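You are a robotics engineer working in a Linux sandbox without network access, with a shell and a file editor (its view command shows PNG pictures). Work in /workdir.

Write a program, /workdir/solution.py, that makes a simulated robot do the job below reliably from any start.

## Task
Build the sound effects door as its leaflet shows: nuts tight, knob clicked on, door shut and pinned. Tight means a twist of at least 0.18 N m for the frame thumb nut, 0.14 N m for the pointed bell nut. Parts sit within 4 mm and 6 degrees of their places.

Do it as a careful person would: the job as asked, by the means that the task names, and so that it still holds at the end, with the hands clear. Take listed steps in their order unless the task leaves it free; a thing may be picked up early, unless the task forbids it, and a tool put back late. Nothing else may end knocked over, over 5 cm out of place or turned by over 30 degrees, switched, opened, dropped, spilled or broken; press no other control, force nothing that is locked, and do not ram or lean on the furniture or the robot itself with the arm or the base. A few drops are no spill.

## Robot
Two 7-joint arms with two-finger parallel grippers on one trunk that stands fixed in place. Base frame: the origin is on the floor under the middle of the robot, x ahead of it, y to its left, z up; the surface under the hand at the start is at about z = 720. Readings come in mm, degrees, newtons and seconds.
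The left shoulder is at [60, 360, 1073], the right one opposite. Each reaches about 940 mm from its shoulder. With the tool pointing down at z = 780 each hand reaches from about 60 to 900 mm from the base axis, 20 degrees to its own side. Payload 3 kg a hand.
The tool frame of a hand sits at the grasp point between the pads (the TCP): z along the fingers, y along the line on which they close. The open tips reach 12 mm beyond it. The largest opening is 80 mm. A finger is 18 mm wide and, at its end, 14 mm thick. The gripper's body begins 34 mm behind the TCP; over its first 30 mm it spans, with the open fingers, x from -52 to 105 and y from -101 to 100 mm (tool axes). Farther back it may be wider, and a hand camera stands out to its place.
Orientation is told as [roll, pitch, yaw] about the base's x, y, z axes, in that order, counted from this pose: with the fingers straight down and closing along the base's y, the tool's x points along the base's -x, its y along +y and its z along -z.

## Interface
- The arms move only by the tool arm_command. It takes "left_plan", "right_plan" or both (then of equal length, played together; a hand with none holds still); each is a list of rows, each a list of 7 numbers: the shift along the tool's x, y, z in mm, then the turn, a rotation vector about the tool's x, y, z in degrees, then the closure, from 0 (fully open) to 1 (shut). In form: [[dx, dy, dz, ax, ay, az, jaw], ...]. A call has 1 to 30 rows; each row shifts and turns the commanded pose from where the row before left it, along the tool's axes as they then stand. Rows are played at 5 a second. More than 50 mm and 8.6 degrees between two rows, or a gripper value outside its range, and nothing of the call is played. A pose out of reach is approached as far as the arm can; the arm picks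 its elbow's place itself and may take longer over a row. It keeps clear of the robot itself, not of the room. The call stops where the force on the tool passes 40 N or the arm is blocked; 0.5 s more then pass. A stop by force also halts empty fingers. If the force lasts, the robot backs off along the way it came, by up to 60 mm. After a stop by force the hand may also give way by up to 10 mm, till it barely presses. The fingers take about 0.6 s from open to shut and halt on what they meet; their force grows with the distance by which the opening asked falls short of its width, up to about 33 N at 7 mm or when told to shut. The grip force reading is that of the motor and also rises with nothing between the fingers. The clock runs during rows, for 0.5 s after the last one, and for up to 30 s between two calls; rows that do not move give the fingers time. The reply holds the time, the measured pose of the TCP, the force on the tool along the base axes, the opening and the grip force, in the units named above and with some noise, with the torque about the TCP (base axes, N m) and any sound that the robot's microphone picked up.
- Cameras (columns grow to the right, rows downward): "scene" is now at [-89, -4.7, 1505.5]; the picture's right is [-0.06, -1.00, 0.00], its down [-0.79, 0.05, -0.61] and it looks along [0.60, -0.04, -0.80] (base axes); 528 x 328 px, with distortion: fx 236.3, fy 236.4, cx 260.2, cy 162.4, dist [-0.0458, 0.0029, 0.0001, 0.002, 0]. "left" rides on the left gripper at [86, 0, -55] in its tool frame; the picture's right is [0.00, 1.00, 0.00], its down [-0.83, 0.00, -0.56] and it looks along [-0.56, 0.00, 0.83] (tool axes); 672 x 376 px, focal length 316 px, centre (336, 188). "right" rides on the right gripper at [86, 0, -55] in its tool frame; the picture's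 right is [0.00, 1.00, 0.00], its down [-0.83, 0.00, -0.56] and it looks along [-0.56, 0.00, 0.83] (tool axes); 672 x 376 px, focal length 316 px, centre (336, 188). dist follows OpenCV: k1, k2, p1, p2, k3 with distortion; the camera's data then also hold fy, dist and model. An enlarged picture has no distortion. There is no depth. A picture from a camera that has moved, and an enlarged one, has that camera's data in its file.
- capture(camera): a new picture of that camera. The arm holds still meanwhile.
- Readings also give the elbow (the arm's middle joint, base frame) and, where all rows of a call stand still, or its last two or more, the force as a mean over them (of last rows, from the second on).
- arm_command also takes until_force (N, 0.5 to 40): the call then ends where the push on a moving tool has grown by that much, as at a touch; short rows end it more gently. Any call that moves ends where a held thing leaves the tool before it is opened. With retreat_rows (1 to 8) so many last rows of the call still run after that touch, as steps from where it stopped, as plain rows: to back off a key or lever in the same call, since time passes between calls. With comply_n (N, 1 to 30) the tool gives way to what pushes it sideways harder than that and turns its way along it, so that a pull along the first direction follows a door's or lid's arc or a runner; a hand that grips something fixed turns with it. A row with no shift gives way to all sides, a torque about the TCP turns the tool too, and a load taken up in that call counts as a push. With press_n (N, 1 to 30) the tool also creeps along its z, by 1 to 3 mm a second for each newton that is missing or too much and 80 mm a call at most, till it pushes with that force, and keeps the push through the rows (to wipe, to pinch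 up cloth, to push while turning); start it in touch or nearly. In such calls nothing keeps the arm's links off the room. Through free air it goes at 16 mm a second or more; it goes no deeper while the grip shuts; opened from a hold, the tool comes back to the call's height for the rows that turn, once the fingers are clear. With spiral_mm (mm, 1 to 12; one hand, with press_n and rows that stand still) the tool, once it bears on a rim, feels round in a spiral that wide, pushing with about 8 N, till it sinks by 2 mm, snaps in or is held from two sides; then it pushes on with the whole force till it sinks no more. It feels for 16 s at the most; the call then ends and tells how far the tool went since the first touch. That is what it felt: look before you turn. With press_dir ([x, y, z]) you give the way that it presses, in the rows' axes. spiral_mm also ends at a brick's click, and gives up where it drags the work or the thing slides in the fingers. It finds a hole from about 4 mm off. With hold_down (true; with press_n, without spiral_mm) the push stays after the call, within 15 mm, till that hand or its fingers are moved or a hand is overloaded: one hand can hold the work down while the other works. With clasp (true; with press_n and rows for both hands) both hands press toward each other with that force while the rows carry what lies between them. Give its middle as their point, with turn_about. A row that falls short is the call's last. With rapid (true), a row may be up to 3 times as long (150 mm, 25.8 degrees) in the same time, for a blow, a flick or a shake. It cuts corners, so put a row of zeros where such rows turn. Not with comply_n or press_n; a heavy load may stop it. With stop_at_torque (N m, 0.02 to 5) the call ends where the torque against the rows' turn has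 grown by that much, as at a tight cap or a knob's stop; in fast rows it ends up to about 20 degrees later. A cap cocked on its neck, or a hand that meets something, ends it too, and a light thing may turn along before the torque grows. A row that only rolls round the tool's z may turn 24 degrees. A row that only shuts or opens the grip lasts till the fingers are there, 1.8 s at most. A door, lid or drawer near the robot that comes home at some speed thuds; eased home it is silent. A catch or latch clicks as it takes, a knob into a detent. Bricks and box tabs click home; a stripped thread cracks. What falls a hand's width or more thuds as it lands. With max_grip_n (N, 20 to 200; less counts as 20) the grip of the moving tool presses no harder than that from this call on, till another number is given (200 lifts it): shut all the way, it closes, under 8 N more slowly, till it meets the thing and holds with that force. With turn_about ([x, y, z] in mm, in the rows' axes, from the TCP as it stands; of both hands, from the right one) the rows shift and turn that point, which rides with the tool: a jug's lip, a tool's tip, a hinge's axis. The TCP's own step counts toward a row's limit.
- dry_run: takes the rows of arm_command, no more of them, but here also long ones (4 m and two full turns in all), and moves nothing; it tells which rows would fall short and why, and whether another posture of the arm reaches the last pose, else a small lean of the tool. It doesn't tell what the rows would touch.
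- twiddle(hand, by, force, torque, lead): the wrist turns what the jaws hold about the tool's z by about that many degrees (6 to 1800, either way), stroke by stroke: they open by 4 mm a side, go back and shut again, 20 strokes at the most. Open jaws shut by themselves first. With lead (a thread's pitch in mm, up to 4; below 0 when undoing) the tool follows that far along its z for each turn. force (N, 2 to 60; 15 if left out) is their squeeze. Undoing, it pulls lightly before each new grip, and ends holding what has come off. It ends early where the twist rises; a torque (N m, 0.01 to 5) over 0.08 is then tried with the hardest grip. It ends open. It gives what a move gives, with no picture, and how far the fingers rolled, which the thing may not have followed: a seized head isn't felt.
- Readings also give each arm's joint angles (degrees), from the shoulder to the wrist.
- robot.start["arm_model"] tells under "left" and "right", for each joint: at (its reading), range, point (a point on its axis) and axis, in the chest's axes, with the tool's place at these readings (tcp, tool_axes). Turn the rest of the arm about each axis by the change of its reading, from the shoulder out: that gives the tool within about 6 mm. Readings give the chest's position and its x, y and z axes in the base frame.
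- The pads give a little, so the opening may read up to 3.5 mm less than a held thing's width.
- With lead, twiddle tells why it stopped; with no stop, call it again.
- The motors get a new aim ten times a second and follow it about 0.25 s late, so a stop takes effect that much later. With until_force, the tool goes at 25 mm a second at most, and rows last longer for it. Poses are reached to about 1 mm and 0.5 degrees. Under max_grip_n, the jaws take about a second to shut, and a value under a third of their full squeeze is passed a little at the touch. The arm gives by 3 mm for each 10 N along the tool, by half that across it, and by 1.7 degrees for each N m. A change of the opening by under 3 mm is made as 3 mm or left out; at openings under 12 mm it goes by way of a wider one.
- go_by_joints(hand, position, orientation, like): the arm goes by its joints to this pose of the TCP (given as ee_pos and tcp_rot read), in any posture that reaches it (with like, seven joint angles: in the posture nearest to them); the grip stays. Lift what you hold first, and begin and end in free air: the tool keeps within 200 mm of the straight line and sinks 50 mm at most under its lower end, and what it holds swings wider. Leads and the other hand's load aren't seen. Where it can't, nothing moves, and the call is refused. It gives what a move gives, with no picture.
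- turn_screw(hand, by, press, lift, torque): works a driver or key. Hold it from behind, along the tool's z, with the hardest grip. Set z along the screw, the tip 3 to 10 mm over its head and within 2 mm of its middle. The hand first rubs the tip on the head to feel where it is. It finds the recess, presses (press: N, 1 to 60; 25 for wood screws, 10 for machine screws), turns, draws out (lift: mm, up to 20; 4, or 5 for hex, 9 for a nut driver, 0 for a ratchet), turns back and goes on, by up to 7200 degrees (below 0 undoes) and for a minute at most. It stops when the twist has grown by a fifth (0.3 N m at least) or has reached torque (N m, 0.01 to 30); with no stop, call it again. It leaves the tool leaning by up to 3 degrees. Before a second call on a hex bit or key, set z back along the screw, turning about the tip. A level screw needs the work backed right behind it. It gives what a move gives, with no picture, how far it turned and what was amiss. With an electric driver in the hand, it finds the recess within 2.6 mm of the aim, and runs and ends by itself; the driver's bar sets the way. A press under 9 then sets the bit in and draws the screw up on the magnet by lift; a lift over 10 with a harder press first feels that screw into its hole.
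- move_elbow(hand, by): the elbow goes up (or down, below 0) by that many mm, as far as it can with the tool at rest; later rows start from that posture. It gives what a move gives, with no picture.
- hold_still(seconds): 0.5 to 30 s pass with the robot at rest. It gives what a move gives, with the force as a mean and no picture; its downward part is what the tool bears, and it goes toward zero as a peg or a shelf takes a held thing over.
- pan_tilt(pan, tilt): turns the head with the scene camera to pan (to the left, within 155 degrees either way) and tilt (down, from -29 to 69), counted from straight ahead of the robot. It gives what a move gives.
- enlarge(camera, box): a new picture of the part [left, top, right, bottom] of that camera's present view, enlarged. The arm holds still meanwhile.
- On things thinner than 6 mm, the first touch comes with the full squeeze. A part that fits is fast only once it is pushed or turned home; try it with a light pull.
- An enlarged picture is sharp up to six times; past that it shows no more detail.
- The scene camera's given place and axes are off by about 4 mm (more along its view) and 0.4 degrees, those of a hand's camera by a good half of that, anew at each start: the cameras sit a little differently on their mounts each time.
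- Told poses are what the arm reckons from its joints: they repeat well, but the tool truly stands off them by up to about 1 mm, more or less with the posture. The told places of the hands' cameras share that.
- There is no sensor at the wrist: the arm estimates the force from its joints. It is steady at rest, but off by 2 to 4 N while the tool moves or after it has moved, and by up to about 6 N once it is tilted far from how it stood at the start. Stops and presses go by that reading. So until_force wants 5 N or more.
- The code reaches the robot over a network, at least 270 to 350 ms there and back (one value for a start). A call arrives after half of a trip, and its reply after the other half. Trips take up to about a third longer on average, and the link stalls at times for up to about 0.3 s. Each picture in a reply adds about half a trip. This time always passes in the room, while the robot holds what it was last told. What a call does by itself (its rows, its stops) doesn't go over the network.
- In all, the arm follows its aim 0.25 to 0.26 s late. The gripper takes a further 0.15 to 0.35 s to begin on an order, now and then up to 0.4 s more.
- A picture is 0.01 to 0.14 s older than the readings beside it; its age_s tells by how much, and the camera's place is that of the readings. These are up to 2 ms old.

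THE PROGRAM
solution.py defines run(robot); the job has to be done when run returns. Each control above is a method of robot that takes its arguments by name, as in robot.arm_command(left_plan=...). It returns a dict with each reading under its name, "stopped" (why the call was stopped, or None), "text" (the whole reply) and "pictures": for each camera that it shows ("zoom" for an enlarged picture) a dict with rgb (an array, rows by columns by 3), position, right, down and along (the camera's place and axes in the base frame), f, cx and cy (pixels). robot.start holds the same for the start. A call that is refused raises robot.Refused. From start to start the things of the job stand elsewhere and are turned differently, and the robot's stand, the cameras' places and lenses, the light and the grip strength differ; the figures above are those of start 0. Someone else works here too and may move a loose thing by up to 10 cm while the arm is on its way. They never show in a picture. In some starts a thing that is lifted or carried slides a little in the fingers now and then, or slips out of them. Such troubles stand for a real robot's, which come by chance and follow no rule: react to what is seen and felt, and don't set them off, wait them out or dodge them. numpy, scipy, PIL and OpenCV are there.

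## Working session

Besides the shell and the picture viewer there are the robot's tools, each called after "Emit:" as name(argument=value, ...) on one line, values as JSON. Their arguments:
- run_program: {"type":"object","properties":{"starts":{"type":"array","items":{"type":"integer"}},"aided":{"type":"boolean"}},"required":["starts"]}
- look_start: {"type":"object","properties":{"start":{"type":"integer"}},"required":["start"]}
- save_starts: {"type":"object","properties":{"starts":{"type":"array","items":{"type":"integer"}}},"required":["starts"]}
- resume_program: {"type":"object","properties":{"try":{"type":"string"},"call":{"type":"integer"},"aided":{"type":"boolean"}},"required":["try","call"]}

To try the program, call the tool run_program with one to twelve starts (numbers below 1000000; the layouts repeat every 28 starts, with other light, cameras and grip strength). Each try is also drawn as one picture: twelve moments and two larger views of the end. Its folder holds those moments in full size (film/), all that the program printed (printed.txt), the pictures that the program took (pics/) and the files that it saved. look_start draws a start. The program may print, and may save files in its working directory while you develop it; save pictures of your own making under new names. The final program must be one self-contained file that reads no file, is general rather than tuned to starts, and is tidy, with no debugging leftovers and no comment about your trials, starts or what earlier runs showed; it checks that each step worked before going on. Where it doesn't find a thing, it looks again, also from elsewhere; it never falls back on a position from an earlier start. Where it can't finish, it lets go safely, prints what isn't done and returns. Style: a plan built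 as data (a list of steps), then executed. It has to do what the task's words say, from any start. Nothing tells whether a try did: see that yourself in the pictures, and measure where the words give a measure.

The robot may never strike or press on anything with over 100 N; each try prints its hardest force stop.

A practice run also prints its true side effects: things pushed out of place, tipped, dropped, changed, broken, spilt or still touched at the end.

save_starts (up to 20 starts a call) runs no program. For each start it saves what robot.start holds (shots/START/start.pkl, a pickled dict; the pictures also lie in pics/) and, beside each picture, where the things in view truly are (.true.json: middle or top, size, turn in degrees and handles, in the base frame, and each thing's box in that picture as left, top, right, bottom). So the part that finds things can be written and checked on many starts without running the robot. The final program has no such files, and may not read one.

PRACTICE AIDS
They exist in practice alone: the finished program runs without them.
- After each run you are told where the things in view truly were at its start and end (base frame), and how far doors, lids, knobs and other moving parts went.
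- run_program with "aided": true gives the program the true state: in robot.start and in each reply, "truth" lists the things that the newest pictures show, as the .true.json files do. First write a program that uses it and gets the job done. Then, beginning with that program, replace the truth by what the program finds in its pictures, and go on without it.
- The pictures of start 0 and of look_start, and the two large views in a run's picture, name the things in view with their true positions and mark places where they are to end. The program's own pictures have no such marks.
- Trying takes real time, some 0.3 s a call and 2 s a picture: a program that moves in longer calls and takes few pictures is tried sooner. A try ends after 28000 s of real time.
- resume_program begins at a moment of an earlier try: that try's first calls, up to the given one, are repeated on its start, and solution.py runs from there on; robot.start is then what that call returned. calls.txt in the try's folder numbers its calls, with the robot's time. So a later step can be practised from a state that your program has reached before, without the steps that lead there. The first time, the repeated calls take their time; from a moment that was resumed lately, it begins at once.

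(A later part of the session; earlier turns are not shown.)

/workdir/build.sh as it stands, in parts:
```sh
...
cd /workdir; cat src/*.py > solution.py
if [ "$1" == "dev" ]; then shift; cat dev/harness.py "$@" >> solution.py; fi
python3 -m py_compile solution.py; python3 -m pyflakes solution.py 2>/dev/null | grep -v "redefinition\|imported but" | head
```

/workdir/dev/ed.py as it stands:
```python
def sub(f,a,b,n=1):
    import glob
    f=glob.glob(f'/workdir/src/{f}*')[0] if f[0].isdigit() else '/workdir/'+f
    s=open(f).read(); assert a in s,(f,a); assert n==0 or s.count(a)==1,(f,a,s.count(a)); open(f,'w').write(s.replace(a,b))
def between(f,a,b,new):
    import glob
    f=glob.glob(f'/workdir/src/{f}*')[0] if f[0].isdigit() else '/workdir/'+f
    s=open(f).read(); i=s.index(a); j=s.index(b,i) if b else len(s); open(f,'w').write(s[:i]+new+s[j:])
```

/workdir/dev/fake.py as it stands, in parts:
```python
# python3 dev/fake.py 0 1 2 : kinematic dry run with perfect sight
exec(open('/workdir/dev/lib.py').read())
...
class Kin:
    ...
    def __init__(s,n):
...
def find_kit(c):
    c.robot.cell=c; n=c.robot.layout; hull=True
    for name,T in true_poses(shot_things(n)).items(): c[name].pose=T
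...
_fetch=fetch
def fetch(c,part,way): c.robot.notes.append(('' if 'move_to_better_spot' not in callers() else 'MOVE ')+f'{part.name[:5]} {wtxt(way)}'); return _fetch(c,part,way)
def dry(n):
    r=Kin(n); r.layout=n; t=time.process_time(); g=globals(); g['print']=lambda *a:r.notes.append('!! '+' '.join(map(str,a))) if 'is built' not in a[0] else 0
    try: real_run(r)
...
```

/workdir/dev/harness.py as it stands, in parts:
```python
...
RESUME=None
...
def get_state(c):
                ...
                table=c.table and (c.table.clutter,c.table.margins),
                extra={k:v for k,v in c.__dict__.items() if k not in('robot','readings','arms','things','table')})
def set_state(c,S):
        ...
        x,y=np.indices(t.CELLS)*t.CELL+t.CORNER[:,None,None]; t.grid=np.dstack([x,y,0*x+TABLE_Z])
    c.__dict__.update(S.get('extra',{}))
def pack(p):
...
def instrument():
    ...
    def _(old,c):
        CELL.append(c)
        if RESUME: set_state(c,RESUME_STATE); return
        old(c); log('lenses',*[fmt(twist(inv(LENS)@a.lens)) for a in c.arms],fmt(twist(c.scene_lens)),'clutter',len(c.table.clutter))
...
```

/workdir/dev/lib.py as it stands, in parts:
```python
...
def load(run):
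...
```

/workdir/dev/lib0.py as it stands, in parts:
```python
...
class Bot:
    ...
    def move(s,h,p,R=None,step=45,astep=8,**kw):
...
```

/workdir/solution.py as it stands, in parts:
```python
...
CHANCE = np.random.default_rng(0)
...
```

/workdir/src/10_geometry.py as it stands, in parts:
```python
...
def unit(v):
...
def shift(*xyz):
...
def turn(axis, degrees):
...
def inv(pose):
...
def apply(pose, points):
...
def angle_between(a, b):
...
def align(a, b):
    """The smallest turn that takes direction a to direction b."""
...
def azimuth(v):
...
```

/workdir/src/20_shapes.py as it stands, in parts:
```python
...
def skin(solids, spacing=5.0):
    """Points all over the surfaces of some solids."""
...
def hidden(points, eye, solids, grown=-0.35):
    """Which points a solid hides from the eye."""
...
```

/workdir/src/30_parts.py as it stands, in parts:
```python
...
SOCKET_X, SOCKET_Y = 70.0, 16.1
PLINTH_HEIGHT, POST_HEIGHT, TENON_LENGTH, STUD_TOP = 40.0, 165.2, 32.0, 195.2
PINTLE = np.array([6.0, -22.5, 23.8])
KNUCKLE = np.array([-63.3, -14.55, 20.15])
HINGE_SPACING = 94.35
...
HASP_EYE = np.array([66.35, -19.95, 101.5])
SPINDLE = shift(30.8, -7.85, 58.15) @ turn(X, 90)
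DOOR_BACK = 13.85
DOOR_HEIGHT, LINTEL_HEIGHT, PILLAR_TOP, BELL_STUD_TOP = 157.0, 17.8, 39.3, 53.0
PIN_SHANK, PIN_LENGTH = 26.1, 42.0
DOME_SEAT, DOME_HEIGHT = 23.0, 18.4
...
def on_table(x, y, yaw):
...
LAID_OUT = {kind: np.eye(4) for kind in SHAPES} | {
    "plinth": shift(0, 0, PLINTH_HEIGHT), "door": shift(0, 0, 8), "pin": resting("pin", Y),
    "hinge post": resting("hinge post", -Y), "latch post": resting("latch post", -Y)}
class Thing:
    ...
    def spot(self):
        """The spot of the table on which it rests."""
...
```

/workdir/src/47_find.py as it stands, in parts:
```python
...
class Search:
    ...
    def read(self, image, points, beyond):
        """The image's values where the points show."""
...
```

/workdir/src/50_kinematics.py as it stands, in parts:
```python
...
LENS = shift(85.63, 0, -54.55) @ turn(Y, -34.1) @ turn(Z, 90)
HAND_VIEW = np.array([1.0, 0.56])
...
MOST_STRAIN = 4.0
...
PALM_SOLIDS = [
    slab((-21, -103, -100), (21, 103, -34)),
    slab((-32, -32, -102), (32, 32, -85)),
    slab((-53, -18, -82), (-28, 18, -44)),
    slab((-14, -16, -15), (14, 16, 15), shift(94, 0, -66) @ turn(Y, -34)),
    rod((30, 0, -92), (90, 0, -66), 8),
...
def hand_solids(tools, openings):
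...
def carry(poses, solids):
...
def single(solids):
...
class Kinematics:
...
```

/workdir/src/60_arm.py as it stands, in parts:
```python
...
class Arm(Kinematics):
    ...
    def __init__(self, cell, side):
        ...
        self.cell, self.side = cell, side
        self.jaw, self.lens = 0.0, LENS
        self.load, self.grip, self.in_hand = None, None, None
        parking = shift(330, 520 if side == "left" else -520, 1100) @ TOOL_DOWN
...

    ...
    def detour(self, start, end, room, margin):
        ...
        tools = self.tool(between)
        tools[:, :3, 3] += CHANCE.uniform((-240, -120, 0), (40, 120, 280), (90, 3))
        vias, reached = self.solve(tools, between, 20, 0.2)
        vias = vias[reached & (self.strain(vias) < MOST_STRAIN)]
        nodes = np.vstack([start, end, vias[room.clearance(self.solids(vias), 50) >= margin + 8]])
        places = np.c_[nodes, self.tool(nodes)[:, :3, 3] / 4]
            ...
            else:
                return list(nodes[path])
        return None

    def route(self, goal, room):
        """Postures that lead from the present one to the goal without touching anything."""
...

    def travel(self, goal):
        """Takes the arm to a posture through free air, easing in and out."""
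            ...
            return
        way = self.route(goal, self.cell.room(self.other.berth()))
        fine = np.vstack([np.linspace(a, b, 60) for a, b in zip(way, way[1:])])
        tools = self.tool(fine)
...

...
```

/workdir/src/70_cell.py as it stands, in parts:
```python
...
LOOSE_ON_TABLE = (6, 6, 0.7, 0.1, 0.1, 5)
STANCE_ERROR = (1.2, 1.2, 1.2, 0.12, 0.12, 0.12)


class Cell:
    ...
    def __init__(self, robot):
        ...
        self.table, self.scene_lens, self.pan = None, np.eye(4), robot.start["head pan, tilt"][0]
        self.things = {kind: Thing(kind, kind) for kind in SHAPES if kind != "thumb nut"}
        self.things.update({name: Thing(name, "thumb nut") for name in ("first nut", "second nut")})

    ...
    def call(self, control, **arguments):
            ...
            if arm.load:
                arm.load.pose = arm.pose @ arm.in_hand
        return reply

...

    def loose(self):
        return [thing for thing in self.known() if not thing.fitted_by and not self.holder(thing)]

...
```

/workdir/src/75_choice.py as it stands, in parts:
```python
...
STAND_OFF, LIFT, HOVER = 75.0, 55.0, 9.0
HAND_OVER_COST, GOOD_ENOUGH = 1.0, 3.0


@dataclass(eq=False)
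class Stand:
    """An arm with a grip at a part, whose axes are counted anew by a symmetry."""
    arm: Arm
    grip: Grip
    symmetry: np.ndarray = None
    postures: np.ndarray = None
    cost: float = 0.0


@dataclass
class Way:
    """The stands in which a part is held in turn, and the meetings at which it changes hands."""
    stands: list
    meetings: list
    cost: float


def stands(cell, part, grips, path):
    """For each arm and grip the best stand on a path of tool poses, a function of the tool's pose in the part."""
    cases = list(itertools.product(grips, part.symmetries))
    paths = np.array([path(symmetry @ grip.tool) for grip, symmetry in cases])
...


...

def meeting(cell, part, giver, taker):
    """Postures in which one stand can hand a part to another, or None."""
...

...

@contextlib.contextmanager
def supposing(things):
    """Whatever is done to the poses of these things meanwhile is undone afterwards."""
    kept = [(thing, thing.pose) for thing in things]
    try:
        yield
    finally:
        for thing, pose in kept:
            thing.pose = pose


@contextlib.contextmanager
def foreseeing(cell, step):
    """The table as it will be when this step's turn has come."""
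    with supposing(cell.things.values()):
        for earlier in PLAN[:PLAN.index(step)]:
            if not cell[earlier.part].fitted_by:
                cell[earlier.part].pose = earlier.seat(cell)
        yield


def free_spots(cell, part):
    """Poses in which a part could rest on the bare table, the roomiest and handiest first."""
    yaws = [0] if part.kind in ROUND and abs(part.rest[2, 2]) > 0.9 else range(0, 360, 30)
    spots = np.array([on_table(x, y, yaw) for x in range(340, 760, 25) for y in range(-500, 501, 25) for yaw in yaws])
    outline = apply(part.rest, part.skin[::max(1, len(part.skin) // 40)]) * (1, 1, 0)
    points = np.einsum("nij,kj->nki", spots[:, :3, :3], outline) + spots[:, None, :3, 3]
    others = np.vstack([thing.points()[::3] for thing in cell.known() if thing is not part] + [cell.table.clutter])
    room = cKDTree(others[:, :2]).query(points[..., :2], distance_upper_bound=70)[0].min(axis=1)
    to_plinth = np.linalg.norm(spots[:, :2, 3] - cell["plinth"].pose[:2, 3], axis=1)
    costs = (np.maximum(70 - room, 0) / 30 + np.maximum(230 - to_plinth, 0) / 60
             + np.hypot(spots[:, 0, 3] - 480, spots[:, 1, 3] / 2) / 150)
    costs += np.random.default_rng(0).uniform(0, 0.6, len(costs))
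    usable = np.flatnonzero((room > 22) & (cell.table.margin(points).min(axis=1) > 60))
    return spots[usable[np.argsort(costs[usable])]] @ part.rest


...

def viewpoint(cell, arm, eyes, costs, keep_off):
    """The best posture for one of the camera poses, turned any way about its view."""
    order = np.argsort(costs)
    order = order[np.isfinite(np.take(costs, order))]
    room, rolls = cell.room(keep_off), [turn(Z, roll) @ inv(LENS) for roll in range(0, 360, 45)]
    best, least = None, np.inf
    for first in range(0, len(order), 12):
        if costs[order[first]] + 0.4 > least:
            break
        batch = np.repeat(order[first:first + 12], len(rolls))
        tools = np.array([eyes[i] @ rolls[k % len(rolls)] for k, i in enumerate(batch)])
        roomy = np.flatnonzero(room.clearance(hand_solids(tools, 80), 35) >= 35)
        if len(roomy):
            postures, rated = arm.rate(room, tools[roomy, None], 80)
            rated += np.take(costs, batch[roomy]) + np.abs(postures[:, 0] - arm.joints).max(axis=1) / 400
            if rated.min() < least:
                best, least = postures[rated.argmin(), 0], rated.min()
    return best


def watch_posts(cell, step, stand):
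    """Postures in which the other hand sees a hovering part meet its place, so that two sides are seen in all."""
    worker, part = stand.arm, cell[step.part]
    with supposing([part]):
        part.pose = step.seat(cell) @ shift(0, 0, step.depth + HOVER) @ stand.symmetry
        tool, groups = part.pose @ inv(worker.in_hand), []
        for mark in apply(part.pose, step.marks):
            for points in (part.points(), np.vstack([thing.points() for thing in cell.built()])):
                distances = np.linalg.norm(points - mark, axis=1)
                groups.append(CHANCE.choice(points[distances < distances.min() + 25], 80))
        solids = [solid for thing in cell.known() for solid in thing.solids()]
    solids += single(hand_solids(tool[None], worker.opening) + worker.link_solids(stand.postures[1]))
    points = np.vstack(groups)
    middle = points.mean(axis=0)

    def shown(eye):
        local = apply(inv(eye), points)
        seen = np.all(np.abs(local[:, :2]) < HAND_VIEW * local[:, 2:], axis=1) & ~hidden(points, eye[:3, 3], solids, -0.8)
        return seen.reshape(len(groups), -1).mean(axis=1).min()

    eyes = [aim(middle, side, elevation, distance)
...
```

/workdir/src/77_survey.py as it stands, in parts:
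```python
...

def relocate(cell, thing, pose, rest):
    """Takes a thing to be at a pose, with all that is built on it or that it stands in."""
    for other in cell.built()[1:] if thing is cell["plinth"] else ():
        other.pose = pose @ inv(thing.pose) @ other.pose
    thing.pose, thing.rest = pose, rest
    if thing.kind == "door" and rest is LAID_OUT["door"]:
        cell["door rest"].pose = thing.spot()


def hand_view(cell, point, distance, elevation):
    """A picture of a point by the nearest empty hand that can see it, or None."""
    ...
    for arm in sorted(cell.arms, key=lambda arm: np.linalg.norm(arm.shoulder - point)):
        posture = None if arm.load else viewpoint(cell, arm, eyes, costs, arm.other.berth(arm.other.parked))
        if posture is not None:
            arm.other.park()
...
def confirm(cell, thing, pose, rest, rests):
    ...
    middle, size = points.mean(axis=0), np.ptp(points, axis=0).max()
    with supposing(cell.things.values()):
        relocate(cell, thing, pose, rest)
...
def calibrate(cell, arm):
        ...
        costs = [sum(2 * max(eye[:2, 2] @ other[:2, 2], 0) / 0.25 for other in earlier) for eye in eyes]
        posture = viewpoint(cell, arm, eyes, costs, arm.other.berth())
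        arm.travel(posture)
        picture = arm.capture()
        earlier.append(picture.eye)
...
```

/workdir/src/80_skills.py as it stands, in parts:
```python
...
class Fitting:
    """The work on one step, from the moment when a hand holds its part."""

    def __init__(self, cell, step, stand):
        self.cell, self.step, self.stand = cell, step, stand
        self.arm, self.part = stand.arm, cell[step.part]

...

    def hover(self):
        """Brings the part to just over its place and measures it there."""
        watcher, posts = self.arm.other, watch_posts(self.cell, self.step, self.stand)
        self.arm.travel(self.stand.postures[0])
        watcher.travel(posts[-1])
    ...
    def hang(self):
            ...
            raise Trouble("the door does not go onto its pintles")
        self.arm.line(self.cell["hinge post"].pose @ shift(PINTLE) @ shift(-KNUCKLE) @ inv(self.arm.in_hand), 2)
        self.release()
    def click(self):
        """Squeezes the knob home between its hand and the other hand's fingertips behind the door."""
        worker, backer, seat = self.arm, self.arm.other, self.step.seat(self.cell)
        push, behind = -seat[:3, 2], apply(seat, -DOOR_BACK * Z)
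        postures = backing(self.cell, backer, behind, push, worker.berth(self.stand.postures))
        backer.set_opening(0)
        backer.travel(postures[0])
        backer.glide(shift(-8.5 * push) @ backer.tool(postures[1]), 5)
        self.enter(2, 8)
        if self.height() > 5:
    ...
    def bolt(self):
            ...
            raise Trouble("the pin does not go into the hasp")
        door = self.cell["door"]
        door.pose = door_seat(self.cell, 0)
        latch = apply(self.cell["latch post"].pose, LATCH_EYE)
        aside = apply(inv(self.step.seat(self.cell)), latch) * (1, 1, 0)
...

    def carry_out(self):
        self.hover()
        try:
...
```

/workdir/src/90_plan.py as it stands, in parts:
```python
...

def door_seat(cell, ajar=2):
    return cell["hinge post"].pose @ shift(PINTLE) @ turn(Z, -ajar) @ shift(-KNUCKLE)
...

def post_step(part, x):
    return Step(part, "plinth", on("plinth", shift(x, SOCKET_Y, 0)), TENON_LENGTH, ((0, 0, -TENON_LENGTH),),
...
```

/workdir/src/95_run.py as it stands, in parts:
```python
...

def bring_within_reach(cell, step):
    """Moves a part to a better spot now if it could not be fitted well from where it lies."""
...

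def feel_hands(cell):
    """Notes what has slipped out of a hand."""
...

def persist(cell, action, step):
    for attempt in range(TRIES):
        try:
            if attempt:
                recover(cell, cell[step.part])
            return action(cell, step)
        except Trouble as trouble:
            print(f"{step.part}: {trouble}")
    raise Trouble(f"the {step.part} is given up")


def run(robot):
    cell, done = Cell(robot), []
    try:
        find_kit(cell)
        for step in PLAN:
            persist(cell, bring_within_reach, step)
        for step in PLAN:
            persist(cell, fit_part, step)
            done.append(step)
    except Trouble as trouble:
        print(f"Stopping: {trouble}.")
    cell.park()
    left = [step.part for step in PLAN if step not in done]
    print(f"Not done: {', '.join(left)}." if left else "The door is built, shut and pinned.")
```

```bash
cd /workdir && python3 - <<'E'
exec(open('/workdir/dev/ed.py').read())
# ---- routes
sub('60','''        tools[:, :3, 3] += CHANCE.uniform((-240, -120, 0), (40, 120, 280), (90, 3))
        vias, reached = self.solve(tools, between, 20, 0.2)
        vias = vias[reached & (self.strain(vias) < MOST_STRAIN)]
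''','''        tools[:, :3, 3] += CHANCE.uniform((-260, -140, -60), (40, 140, 280), (90, 3))
        vias, reached = self.solve(tools, between, 20, 0.2)
        vias = np.vstack([vias[reached & (self.strain(vias) < MOST_STRAIN)], self.parked, *self.vias[-12:]])
''')
sub('60','''vias[room.clearance(self.solids(vias), 50) >= margin + 8]])''','''vias[room.clearance(self.solids(vias), 50) >= margin + 3]])''')
sub('60','''                return list(nodes[path])
''','''                self.vias += list(nodes[path[1:-1]])
                return list(nodes[path])
''')
sub('60','''        self.jaw, self.lens = 0.0, LENS
''','''        self.jaw, self.lens, self.vias = 0.0, LENS, []
''')
between('60','    def route(','    def travel(','''    def route(self, source, goal, room, tightness=(0.85, 0.7, 0.55, 0.45)):
        """Postures that lead from one to another without touching anything, or None."""
        (start, first), (end, last) = (self.way_out(joints, room, 36) for joints in (source, goal))
        for margin in np.multiply(tightness, min(first, last)):
            way = [start, end] if self.passes(start, end, room, margin) else self.detour(start, end, room, margin)
            if way:
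                return np.array([source, *way, goal])
        return None

''')
sub('60','''        way = self.route(goal, self.cell.room(self.other.berth()))
''','''        way = self.route(self.joints, goal, self.cell.room(self.other.berth()))
        if way is None:
            raise Trouble(f"the {self.side} arm finds no clear way")
''')
# ---- cell
sub('70','''                arm.load.pose = arm.pose @ arm.in_hand
''','''                self.move(arm.load, arm.pose @ arm.in_hand)
''')
sub('70','''    def loose(self):''','''    def move(self, thing, pose):
        """Takes a thing to be at a pose, with all that is fitted to it."""
        for other in self.built()[1:]:
            if other.fitted_by.host == thing.name:
                self.move(other, pose @ inv(thing.pose) @ other.pose)
        thing.pose = pose

    def loose(self):''')
sub('70','''        self.things = {kind''','''        self.done, self.ajar = [], NEARLY_SHUT
        self.things = {kind''')
sub('70','''STANCE_ERROR = (1.2, 1.2, 1.2, 0.12, 0.12, 0.12)
''','''STANCE_ERROR = (1.2, 1.2, 1.2, 0.12, 0.12, 0.12)
NEARLY_SHUT = 2
''')
between('77','def relocate(','def hand_view','''def relocate(cell, thing, pose, rest):
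    cell.move(thing, pose)
    thing.rest = rest
    if thing.kind == "door" and rest is LAID_OUT["door"]:
        cell["door rest"].pose = thing.spot()


''')
sub('77','''        posture = None if arm.load else viewpoint(cell, arm, eyes, costs, arm.other.berth(arm.other.parked))
        if posture is not None:''','''        posture, _ = viewpoint(cell, arm, eyes, costs, arm.other.berth(arm.other.parked))
        if posture is not None and not arm.load:''')
sub('77','''        posture = viewpoint(cell, arm, eyes, costs, arm.other.berth())
        arm.travel(posture)
''','''        posture, _ = viewpoint(cell, arm, eyes, costs, arm.other.berth())
        if posture is None:
            raise Trouble(f"the {arm.side} hand cannot see the plinth")
        arm.travel(posture)
''')
sub('77','with supposing(cell.things.values()):','with supposing(cell):')
# ---- choice
sub('75','''    cost: float = 0.0


@dataclass
class Way''','''    cost: float = 0.0
    backing: np.ndarray = None      # the other arm's postures if it has to take the push


@dataclass
class Way''')
between('75','def stands(','def meeting(','''def stands(cell, part, grips, path, backings=None):
    """For each arm and grip the best stand on a path of tool poses, a function of the tool's pose in the part."""
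    cases = list(itertools.product(grips, part.symmetries))
    paths = np.array([path(symmetry @ grip.tool) for grip, symmetry in cases])
    found = []
    for arm in cell.arms:
        for backing, extra in backings(arm.other) if backings else [(None, 0)]:
            helper = arm.other.berth(backing) if backings else arm.other.solids(arm.other.parked, loaded=False)
            postures, costs = arm.rate(cell.room(helper, without=[part]), paths, [grip.opening for grip, _ in cases])
            found += [Stand(arm, *cases[i], postures[i], costs[i] + cases[i][0].cost / 2 + extra, backing)
                      for i in np.flatnonzero(np.isfinite(costs))]
    return list({(stand.arm, stand.grip): stand for stand in sorted(found, key=lambda stand: -stand.cost)}.values())


def picks(cell, part, pose):
    return stands(cell, part, grips_for(part.kind),
                  lambda tool: [pose @ tool @ shift(0, 0, -STAND_OFF), pose @ tool, shift(0, 0, LIFT) @ pose @ tool])


def placings(cell, step):
    part, seat = cell[step.part], step.seat(cell)
    lead_in, home = seat @ shift(0, 0, step.depth + HOVER) @ shift(step.lead_in), seat @ shift(0, 0, step.drop)
    grips = [grip for grip in grips_for(part.kind) if grip.tilt < step.tilt + 1 and abs(grip.tool[2, 1]) < 0.5]
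    backings = functools.partial(fingertip_backings, cell, seat @ shift(0, 0, -step.backed)) if step.backed else None
    return stands(cell, part, grips, lambda tool: [lead_in @ tool, home @ tool, home @ tool @ shift(0, 0, -STAND_OFF)],
                  backings)


def fingertip_backings(cell, point, arm):
    """A few pairs of postures, standing off and close, in which shut fingertips take a push along a pose's -z."""
    tips, push = skin(single(hand_solids(np.eye(4)[None], 0))[len(PALM_SOLIDS):], 3.0), -point[:3, 2]
    paths, costs = [], []
    for aside, down, roll in itertools.product(range(-60, 61, 12), range(0, 61, 12), range(0, 360, 20)):
        along = -apply(turn(Z, aside), push) * np.cos(np.radians(down)) - Z * np.sin(np.radians(down))
        turned = align(Z, along) @ turn(Z, roll)
        depths = apply(turned, tips) @ push
        nearest = apply(turned, tips[depths < depths.min() + 0.5].mean(axis=0))
        if angle_between(along, -push) < 62 and abs(turned[2, 1]) < 0.6:
            paths.append([shift(point[:3, 3] + away * push - nearest) @ turned for away in (40, 10)])
            costs.append(angle_between(along, -push) / 150)
    postures, rated = arm.rate(cell.room(), np.array(paths), 0)
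    return [(postures[i], rated[i] + costs[i]) for i in np.argsort(rated + costs)[:7:3] if np.isfinite(rated[i])]


def swings(cell, ajar):
    """The stands in which a hand can take the door by its top and swing it shut from this angle."""
    door, arc = cell["door"], [door_seat(cell, angle) for angle in np.linspace(ajar, NEARLY_SHUT, 4)]
    if cell.room(without=cell.built()).clearance(carry(np.array(arc), door.shape.solids), 5).min() < 5:
        return []
    with supposing(cell):
        cell["knob"].pose = None
        return stands(cell, door, grips_for("door"), lambda tool: [arc[0] @ tool @ shift(0, 0, -STAND_OFF)]
                      + [pose @ tool for pose in arc] + [arc[-1] @ tool @ shift(0, 0, -STAND_OFF)])


''')
between('75','@contextlib.contextmanager\ndef supposing','def free_spots','''@contextlib.contextmanager
def supposing(cell):
    """Whatever is supposed of the things meanwhile is forgotten afterwards."""
    kept = [(thing, thing.pose, thing.rest, thing.fitted_by) for thing in cell.things.values()]
    try:
        yield
    finally:
        for thing, *state in kept:
            thing.pose, thing.rest, thing.fitted_by = state


@contextlib.contextmanager
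def foreseeing(cell, step):
    """The table as it will be when this step's turn has come."""
    with supposing(cell):
        for earlier in PLAN[len(cell.done):PLAN.index(step)]:
            cell.move(cell[earlier.part], earlier.seat(cell))
            cell[earlier.part].fitted_by = earlier
        yield


def choose_ajar(cell):
    """Sets how far the door is to stand open while two hands squeeze the knob on."""
    costs = {}
    for cell.ajar in (NEARLY_SHUT, 30, 55, 80):
        costs[cell.ajar] = 0
        for step in [step for step in PLAN if step.part in ("door", "knob")][:2 if cell.ajar == NEARLY_SHUT else 3]:
            with foreseeing(cell, step):
                found = placings(cell, step) if step.drive else swings(cell, cell.ajar)
            costs[cell.ajar] += min((stand.cost for stand in found), default=np.inf)
        if costs[cell.ajar] < GOOD_ENOUGH:
            break
    cell.ajar = min(costs, key=costs.get)


''')
between('75','def viewpoint(','','''def viewpoint(cell, arm, eyes, costs, keep_off):
    """The best posture that the arm can get to for one of the camera poses, turned any way about its view; its cost."""
    order = np.argsort(costs)
    order = order[np.isfinite(np.take(costs, order))]
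    room, rolls = cell.room(keep_off), [turn(Z, roll) @ inv(LENS) for roll in range(0, 360, 45)]
    best, least, blocked = None, np.inf, 0
    for first in range(0, len(order), 12):
        if costs[order[first]] + 0.4 > least or blocked > 6:
            break
        batch = np.repeat(order[first:first + 12], len(rolls))
        tools = np.array([eyes[i] @ rolls[k % len(rolls)] for k, i in enumerate(batch)])
        roomy = np.flatnonzero(room.clearance(hand_solids(tools, 80), 35) >= 35)
        if len(roomy):
            postures, rated = arm.rate(room, tools[roomy, None], 80)
            rated += np.take(costs, batch[roomy]) + np.abs(postures[:, 0] - arm.joints).max(axis=1) / 400
            for i in np.argsort(rated)[:3]:
                if rated[i] < least:
                    if arm.route(arm.parked, postures[i, 0], room, [0.8]) is None:
                        blocked += 1
                    else:
                        best, least = postures[i, 0], rated[i]
    return best, least


def watch_posts(cell, step, stand):
    """Postures in which the other hand sees a hovering part meet its place, so that two sides are seen in all; their cost."""
    worker, part, groups = stand.arm, cell[step.part], []
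    with supposing(cell):
        hovering = part.pose = step.seat(cell) @ shift(0, 0, step.depth + HOVER) @ stand.symmetry
        for mark in apply(hovering, step.marks):
            for points in (part.points(), np.vstack([thing.points() for thing in cell.built()])):
                distances = np.linalg.norm(points - mark, axis=1)
                groups.append(CHANCE.choice(points[distances < distances.min() + 25], 80))
        solids = [solid for thing in cell.known() for solid in thing.solids()]
    tool, points = hovering @ stand.grip.tool, np.vstack(groups)
    solids += single(hand_solids(tool[None], stand.grip.width) + worker.link_solids(stand.postures[1]))
    keep_off = worker.berth(stand.postures) + carry(worker.tool(stand.postures[:2]) @ inv(stand.grip.tool), part.shape.solids)
    middle = points.mean(axis=0)

    def shown(eye):
        local = apply(inv(eye), points)
        seen = np.all(np.abs(local[:, :2]) < HAND_VIEW * local[:, 2:], axis=1) & ~hidden(points, eye[:3, 3], solids, -0.8)
        return seen.reshape(len(groups), -1).mean(axis=1).min()

    eyes = [aim(middle, side, elevation, distance) for side in CHANCE.uniform(0, 20) + np.arange(0, 360, 20)
            for elevation in (12, 25, 40, 55) for distance in (230, 320)]
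    costs = np.array([4 * max(0.45 - share, 0) if share > 0.08 else np.inf for share in map(shown, eyes)])
    costs += [np.linalg.norm(eye[:3, 3] - middle) / 300 for eye in eyes]
    sights, postures, total = [tool @ LENS] if shown(tool @ LENS) > 0.15 else [], [], []
    while len(sights) < 2:
        alike = [sum(2 * (unit(middle - sight[:3, 3]) @ eye[:3, 2]) ** 4 for sight in sights) for eye in eyes]
        posture, cost = viewpoint(cell, worker.other, eyes, costs + alike, keep_off)
        if posture is None:
            return [], np.inf
        postures.append(posture)
        total.append(cost)
        sights.append(worker.other.tool(posture) @ LENS)
    return postures, max(total)


def watched_way(cell, step):
    """The best way to fit a part for which the other hand can watch, and that hand's postures."""
    part = cell[step.part]
    starts, ends, best, least = first_stands(cell, part), placings(cell, step), (None, None), np.inf
    for _ in range(5):
        way = best_way(cell, part, starts, ends)
        if way.cost + FAIR_VIEW >= least:
            break
        end = way.stands[-1]
        posts, cost = watch_posts(cell, step, end)
        if way.cost + cost < least:
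            best, least = (way, posts), way.cost + cost
        ends.remove(end)
        for other in ends:
            other.cost += np.clip(cost - FAIR_VIEW, 0, 2) / 2 * (other.arm is end.arm)
    return best
''')
sub('75','HAND_OVER_COST, GOOD_ENOUGH = 1.0, 3.0','HAND_OVER_COST, FAIR_VIEW, GOOD_ENOUGH = 1.0, 2.4, 3.0')
sub('75','(cell.table.margin(points).min(axis=1) > 60)','(cell.table.margin(points).min(axis=1) > 40)')
# ---- skills
sub('80','''        watcher, posts = self.arm.other, watch_posts(self.cell, self.step, self.stand)
        self.arm.travel''','''        watcher = self.arm.other
        watcher.park()
        self.arm.travel''')
sub('80','def hover(self):','def hover(self, posts):')
sub('80','''    def carry_out(self):
        self.hover()''','''    def carry_out(self, posts):
        self.hover(posts)''')
sub('80','''        worker, backer, seat = self.arm, self.arm.other, self.step.seat(self.cell)
        push, behind = -seat[:3, 2], apply(seat, -DOOR_BACK * Z)
        postures = backing(self.cell, backer, behind, push, worker.berth(self.stand.postures))
        backer.set_opening(0)
        backer.travel(postures[0])
        backer.glide(shift(-8.5 * push) @ backer.tool(postures[1]), 5)
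''','''        worker, backer, seat, postures = self.arm, self.arm.other, self.step.seat(self.cell), self.stand.backing
        push, moved = -seat[:3, 2], seat @ inv(self.planned_seat)
        backer.set_opening(0)
        backer.travel(postures[0])
        backer.glide(shift(-8.5 * push) @ moved @ backer.tool(postures[1]), 5)
''')
sub('80','''    def __init__(self, cell, step, stand):
        self.cell, self.step, self.stand = cell, step, stand
''','''    def __init__(self, cell, step, stand):
        self.cell, self.step, self.stand, self.planned_seat = cell, step, stand, step.seat(cell)
''')
sub('80','''self.arm.line(self.cell["hinge post"].pose @ shift(PINTLE) @ shift(-KNUCKLE) @ inv(self.arm.in_hand), 2)''','''self.arm.line(door_seat(self.cell, self.cell.ajar - NEARLY_SHUT) @ inv(self.arm.in_hand), 2)''')
sub('80','''        door = self.cell["door"]
        door.pose = door_seat(self.cell, 0)
''','''        self.cell.move(self.cell["door"], door_seat(self.cell, 0))
''')
sub('80','"""The work on one step, from the moment when a hand holds its part."""','"""The work on one step, once a hand holds its part."""')
# ---- plan and run
s=open('src/95_run.py').read(); i=s.index('def bring_within_reach'); j=s.index('def feel_hands')
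open('src/95_run.py','w').write(s[:i]+s[j:])
open('src/85_actions.py','w').write('''

# ---------------------------------------------------------------- the actions of the plan


def bring_within_reach(cell, step):
    """Moves a part to a better spot now if it could not be fitted well from where it lies."""
    with foreseeing(cell, step):
        handy = way_to_fit(cell, step).cost < GOOD_ENOUGH
    if not handy or cell.holder(cell[step.part]):
        move_to_better_spot(cell, step)


def look_over(cell, part):
    """Pictures of a part from wherever a hand sees it well."""
    middle = part.points().mean(axis=0)
    picture = hand_view(cell, middle, 280, 50)
    if picture is None:
        raise Trouble(f"no hand can see the {part.name}")
    return [picture] + cell.enlarge(picture, middle, 140)


def inspect(cell, step, pictures):
    """Checks that a part sits in its place."""
    part = cell[step.part]
    if cell.measure(pictures, [part] + [thing for thing in cell.built() if thing is not part], needed=[part]):
        raise Trouble(f"the {part.name} is not seen in its place")
    error = inv(step.seat(cell)) @ part.pose
    if np.linalg.norm(apply(error, step.pivot) - step.pivot) > 3 or angle_between(error[:3, 2], Z) > 5:
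        part.fitted_by, part.rest = None, inv(on_table(*part.pose[:2, 3], 0)) @ part.pose
        raise Trouble(f"the {part.name} is not home")


def fit_part(cell, step):
    part = cell[step.part]
    if part.fitted_by:
        return inspect(cell, step, look_over(cell, part))
    way, posts = watched_way(cell, step)
    if not way:
        move_to_better_spot(cell, step)
        way, posts = watched_way(cell, step)
    if not way:
        raise Trouble(f"no way is found to fit the {part.name}")
    fitting = Fitting(cell, step, way.stands[-1])
    fetch(cell, part, way)
    fitting.carry_out(posts)
    inspect(cell, step, fitting.pictures(fitting.arm) + fitting.pictures(fitting.arm.other, not step.torque))
    fitting.arm.other.park()


def door_ajar(cell):
    return -azimuth((inv(cell["hinge post"].pose) @ cell["door"].pose)[:2, 0])


def shut_door(cell, step):
    """Takes an open door by its top and swings it to."""
    door = cell["door"]
    if door_ajar(cell) < NEARLY_SHUT + 2:
        return
    stand = min(swings(cell, door_ajar(cell)), key=lambda stand: stand.cost, default=None)
    if not stand:
        raise Trouble("no hand can shut the door")
    arm = stand.arm
    arm.other.park()
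    arm.set_opening(stand.grip.opening)
    arm.travel(stand.postures[0])
    if cell.measure([arm.capture()], cell.built(), needed=[door]):
        raise Trouble("the door is not where it was")
    close_on(arm, door, stand.grip)
    start, ajar = arm.pose, door_ajar(cell)
    try:
        arm.expect_free(arm.play([door_seat(cell, angle) @ inv(door_seat(cell, ajar)) @ start
                                  for angle in np.linspace(ajar, 0.5, int(ajar / 2) + 2)[1:]]))
    finally:
        let_go(arm, stand.grip)
    if cell.measure([arm.capture()], cell.built(), needed=[door]) or door_ajar(cell) > NEARLY_SHUT + 2:
        raise Trouble("the door is not shut")
''')
between('90','@dataclass(eq=False)','def on(','''@dataclass(eq=False)
class Step:
    """One step of the leaflet. A part that is fitted goes in along its own -z."""
    title: str
    part: str
    host: str                       # what it is fitted to
    seat: object                    # its pose at the end of the step, as a function of the cell
    depth: float = 0                # how far it goes in from the first contact
    marks: tuple = ((0, 0, 0),)     # its points that make that contact
    drive: object = Fitting.lower   # how it is taken home
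    action: object = fit_part
    tilt: float = 120               # how far the tool may lean from the part's axis
    lead_in: tuple = (0, 0, 35)     # from where it comes to hover over its seat
    backed: float = 0               # how far behind its seat the other hand takes the push
    torque: float = 0               # the twist (N m) from which it is tight
    drop: float = 0                 # how far short of its seat it may be let go
    pivot: tuple = (0, 0, 0)        # round which point it has play once it is in
    play: tuple = (0.5, 0.5, 1.5, 1, 1, 0.01)


''')
sub('90','def door_seat(cell, ajar=2):','def door_seat(cell, ajar=NEARLY_SHUT):')
between('90','def post_step','','''def post_step(post, x):
    return Step(f"stand the {post} in its socket", post, "plinth", on("plinth", shift(x, SOCKET_Y, 0)),
                TENON_LENGTH, ((0, 0, -TENON_LENGTH),), play=(0.3, 0.3, 1.5, 0.7, 0.7, 1))


def nut_step(nut, post):
    return Step(f"tighten a thumb nut on the {post}", nut, post, on(post, shift(0, 0, POST_HEIGHT + LINTEL_HEIGHT)),
                STUD_TOP - POST_HEIGHT - LINTEL_HEIGHT, drive=Fitting.screw, tilt=0, torque=0.18)


HINGED = {"pivot": KNUCKLE, "play": (0.4, 0.4, 1.5, 0.4, 0.4, 4)}
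PLAN = [
    post_step("hinge post", -SOCKET_X),
    post_step("latch post", SOCKET_X),
    Step("hang the door", "door", "hinge post", lambda cell: door_seat(cell, cell.ajar),
         20.2, (KNUCKLE, KNUCKLE + HINGE_SPACING * Z), Fitting.hang, lead_in=(0, -50, 0), **HINGED),
    Step("click the knob on", "knob", "door", on("door", SPINDLE), 9.3, drive=Fitting.click, tilt=60, backed=DOOR_BACK),
    Step("shut the door", "door", "hinge post", door_seat, drive=None, action=shut_door, **HINGED),
    Step("pin the door", "pin", "door", on("door", shift(HASP_EYE - PIN_SHANK * Z)), PIN_SHANK, drive=Fitting.bolt,
         tilt=90, lead_in=(0, 0, 20), drop=9, pivot=(0, 0, PIN_SHANK), play=(0.5, 0.5, 1.5, 3, 3, 0.01)),
    Step("lay the lintel on the posts", "lintel", "plinth", lintel_seat, STUD_TOP - POST_HEIGHT,
         ((-SOCKET_X, 0, 0), (SOCKET_X, 0, 0)), tilt=20, play=(1, 1, 1.5, 0.5, 0.5, 0.5)),
    nut_step("first nut", "hinge post"),
    nut_step("second nut", "latch post"),
    Step("put the dome on", "dome", "lintel", on("lintel", shift(0, 0, DOME_SEAT)), BELL_STUD_TOP - DOME_SEAT, tilt=45),
    Step("tighten the bell nut", "bell nut", "lintel", on("lintel", shift(0, 0, DOME_SEAT + DOME_HEIGHT)),
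         BELL_STUD_TOP - DOME_SEAT - DOME_HEIGHT, drive=Fitting.screw, tilt=0, torque=0.14),
]
''')
between('95','def persist','','''def persist(cell, action, step):
    for attempt in range(TRIES):
        try:
            if attempt:
                recover(cell, cell[step.part])
            return action(cell, step)
        except Trouble as trouble:
            print(f"Trouble with the step '{step.title}': {trouble}.")
    raise Trouble(f"the step '{step.title}' is given up")


def run(robot):
    cell = Cell(robot)
    try:
        find_kit(cell)
        choose_ajar(cell)
        for step in PLAN:
            if step.action is fit_part:
                persist(cell, bring_within_reach, step)
        for step in PLAN:
            persist(cell, step.action, step)
            cell.done.append(step)
    except Trouble as trouble:
        print(f"Stopping: {trouble}.")
    cell.park()
    left = [step.title for step in PLAN[len(cell.done):]]
    print(f"Not done: {'; '.join(left)}." if left else "The door is built, shut and pinned.")
''')
sub('dev/harness.py',"if k not in('robot','readings','arms','things','table')})","if k not in('robot','readings','arms','things','table','done')},ndone=len(c.done))")
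sub('dev/harness.py',"    c.__dict__.update(S.get('extra',{}))","    c.__dict__.update(S.get('extra',{})); c.done=PLAN[:S.get('ndone',0)]")
sub('dev/harness.py',"        if RESUME: set_state(c,RESUME_STATE); return","        if RESUME: set_state(c,RESUME_STATE); c.done=[]; g['choose_ajar']=lambda c:0; return")
sub('dev/fake.py',"def fetch(c,part,way): c","""_choose=choose_ajar
def choose_ajar(c):
    _choose(c)
    if c.ajar>2: c.robot.notes.append(f'MO ajar {c.ajar}')
_watch=watch_posts
def watch_posts(c,st,s):
    r=_watch(c,st,s)
    if os.environ.get('ALL'): c.robot.notes.append(f'w{s.arm.side[0]}{len(r[0])} {r[1]:.1f}')
    return r
def fetch(c,part,way): c""")
sub('dev/fake.py',"' '.join(map(str,a)))","' '.join(map(str,a)).replace('Trouble with the step ',''))")
sub('dev/fake.py',"c.robot.cell=c;","c.robot.cell=c; globals()['TRIES']=2;")
E
export OMP_NUM_THREADS=1; (ALL=1 python3 dev/fake.py 0 1 | cut -c1-900 & ALL=1 python3 dev/fake.py 15 4| cut -c1-900; wait)
```

```text
15 MOVE pin l90 1.0 | wl2 2.2 | hinge l90@151 1.2 | wr2 1.6 | latch l90@-17>r45@153 1.5 | wr2 1.4 | door r0@150 0.1 | wl2 2.0 | knob l35 1.9 | wr2 2.7 | wr2 2.0 | pin r65 0.8 | wr2 2.3 | linte r0 0.6 | wl1 2.0 | first l0 0.5 | wl1 1.6 | secon l0 0.4 | wl1 2.2 | dome l0 0.2 | wl1 2.1 | bell  l0 0.6 41s
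4 MOVE pin l90 1.8 | MOVE dome l0 0.7 | wl2 2.7 | hinge l90@151 0.7 | wr2 2.6 | wl2 2.0 | latch l75@152 0.7 | wl2 2.5 | wr2 1.4 | door r15@149 0.2 | wl1 1.8 | knob l20 1.6 | wl1 1.1 | pin l90 0.7 | wl2 1.6 | linte l0 0.3 | wl1 2.0 | first l0 0.4 | wl1 1.8 | secon l0 0.4 | wl1 2.0 | dome l0 0.1 | wl1 1.7 | bell  l0 0.6 38s
0 MOVE knob r0 0.2 | MOVE pin r115 0.4 | wl2 1.8 | hinge l90@151 1.1 | wr2 1.7 | latch l90@45>r45@153 1.3 | wr2 1.5 | door r0@150 0.1 | wl2 2.5 | wl2 2.7 | knob l45 1.5 | wr2 2.6 | pin r90 0.6 | wr2 2.1 | linte r0 0.4 | wl1 2.0 | first l0 0.4 | wr1 1.5 | secon r0 0.4 | wl1 2.1 | dome l20 0.4 | wl1 1.3 | bell  l0 0.7 50s
1 !! 'click the knob on': no way is found to bring the knob within reach. | !! 'click the knob on': no way is found to bring the knob within reach. | !! Stopping: the step 'click the knob on' is given up. | !! Not done: stand the hinge post in its socket; stand the latch post in its socket; hang the door; click the knob on; shut the door; pin the door; lay the lintel on the posts; tighten a thumb nut on the hinge post; tighten a thumb nut on the latch post; put the dome on; tighten the bell nut. 30s
```

```bash
cd /workdir && export OMP_NUM_THREADS=1; (python3 dev/fake.py 2 3 5 6 7 8 9 10 11 12 13 14 16 17 18 19 20 21 22 23 24 25 26 27 | cut -c1-420 > /tmp/a &) ; cat > dev/r3.py <<'E'
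__name__='x'; exec(open('/workdir/dev/fake.py').read())
for n in map(int,sys.argv[1:]):
    r=Kin(n); r.layout=n; c=Cell(r); find_kit(c)
    for c.ajar in (2,20,30,45,60,75,90,105):
        out=[]
        for st in PLAN[2:5]:
            with foreseeing(c,st):
                f=placings(c,st) if st.drive else swings(c,c.ajar)
                out.append([round(min([s.cost for s in f if s.arm is a],default=99),1) for a in c.arms])
                if st.backed:
                    out.append([len(fingertip_backings(c,st.seat(c)@shift(0,0,-st.backed),a)) for a in c.arms])
                    st.backed=0; f=placings(c,st); st.backed=DOOR_BACK; out.append([round(min([s.cost for s in f if s.arm is a],default=99),1) for a in c.arms])
        print(n,c.ajar,str(out).replace('np.float64',''))
E
python3 dev/r3.py 1
```

```text
1 2 [[(0.1), (0.3)], [99, 99], [3, 0], [(0.7), 99], [(0.2), (0.7)]]
1 20 [[(0.1), (1.0)], [99, 99], [0, 0], [(0.8), 99], [(0.2), (1.7)]]
1 30 [[(0.1), 99], [99, 99], [0, 0], [(0.8), (2.3)], [(0.3), 99]]
1 45 [[(0.7), 99], [99, 99], [0, 0], [(0.5), (0.7)], [(1.2), 99]]
1 60 [[(0.2), 99], [99, 99], [0, 0], [(0.4), (0.4)], [99, 99]]
1 75 [[(0.0), 99], [99, 99], [0, 0], [(0.3), (0.4)], [99, 99]]
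1 90 [[(0.0), 99], [99, 99], [0, 0], [(0.4), (0.5)], [(0.4), 99]]
1 105 [[(0.0), 99], [99, (3.2)], [1, 0], [(0.4), (0.6)], [(0.4), 99]]
```

```bash
cd /workdir && export OMP_NUM_THREADS=1; sed -i 's/(2,20,30,45,60,75,90,105)/(98,105,112,120,130,140,150)/' dev/r3.py; python3 dev/r3.py 1; sleep 420; cat /tmp/a
```

```text
1 98 [[(0.0), 99], [99, 99], [0, 0], [(0.4), (0.6)], [(0.3), 99]]
1 105 [[(0.0), 99], [99, (3.2)], [1, 0], [(0.4), (0.6)], [(0.4), 99]]
1 112 [[(0.0), (0.3)], [99, (5.8)], [1, 0], [(0.4), (0.7)], [(0.7), 99]]
1 120 [[(0.0), (0.1)], [99, (3.5)], [1, 0], [(0.4), (0.7)], [99, 99]]
1 130 [[(0.0), (0.1)], [99, (2.4)], [1, 0], [(0.4), (0.7)], [99, 99]]
1 140 [[(0.0), (0.1)], [99, (2.0)], [2, 0], [(0.5), (0.6)], [99, 99]]
1 150 [[(0.0), (0.1)], [99, (2.4)], [2, 0], [(0.5), (0.5)], [99, 99]]
```

```bash
cd /workdir; cat /tmp/a | cut -c1-220 | tail -80; ps aux | grep fake | head; wc -l src/*; cat build.sh
```

```text
agent     5121  0.0  0.0   4320  2640 ?        S    09:00   0:00 grep fake
    16 src/00_head.py
    73 src/10_geometry.py
   151 src/20_shapes.py
   166 src/30_parts.py
    74 src/40_picture.py
   125 src/45_fit.py
   194 src/47_find.py
   185 src/50_kinematics.py
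    85 src/55_grips.py
   208 src/60_arm.py
   139 src/70_cell.py
   296 src/75_choice.py
   154 src/77_survey.py
   242 src/80_skills.py
    77 src/85_actions.py
    66 src/90_plan.py
    54 src/95_run.py
  2305 total
#!/bin/bash
cd /workdir; cat src/*.py > solution.py
if [ "$1" == "dev" ]; then shift; cat dev/harness.py "$@" >> solution.py; fi
python3 -m py_compile solution.py; python3 -m pyflakes solution.py 2>/dev/null | grep -v "redefinition\|imported but" | head
```

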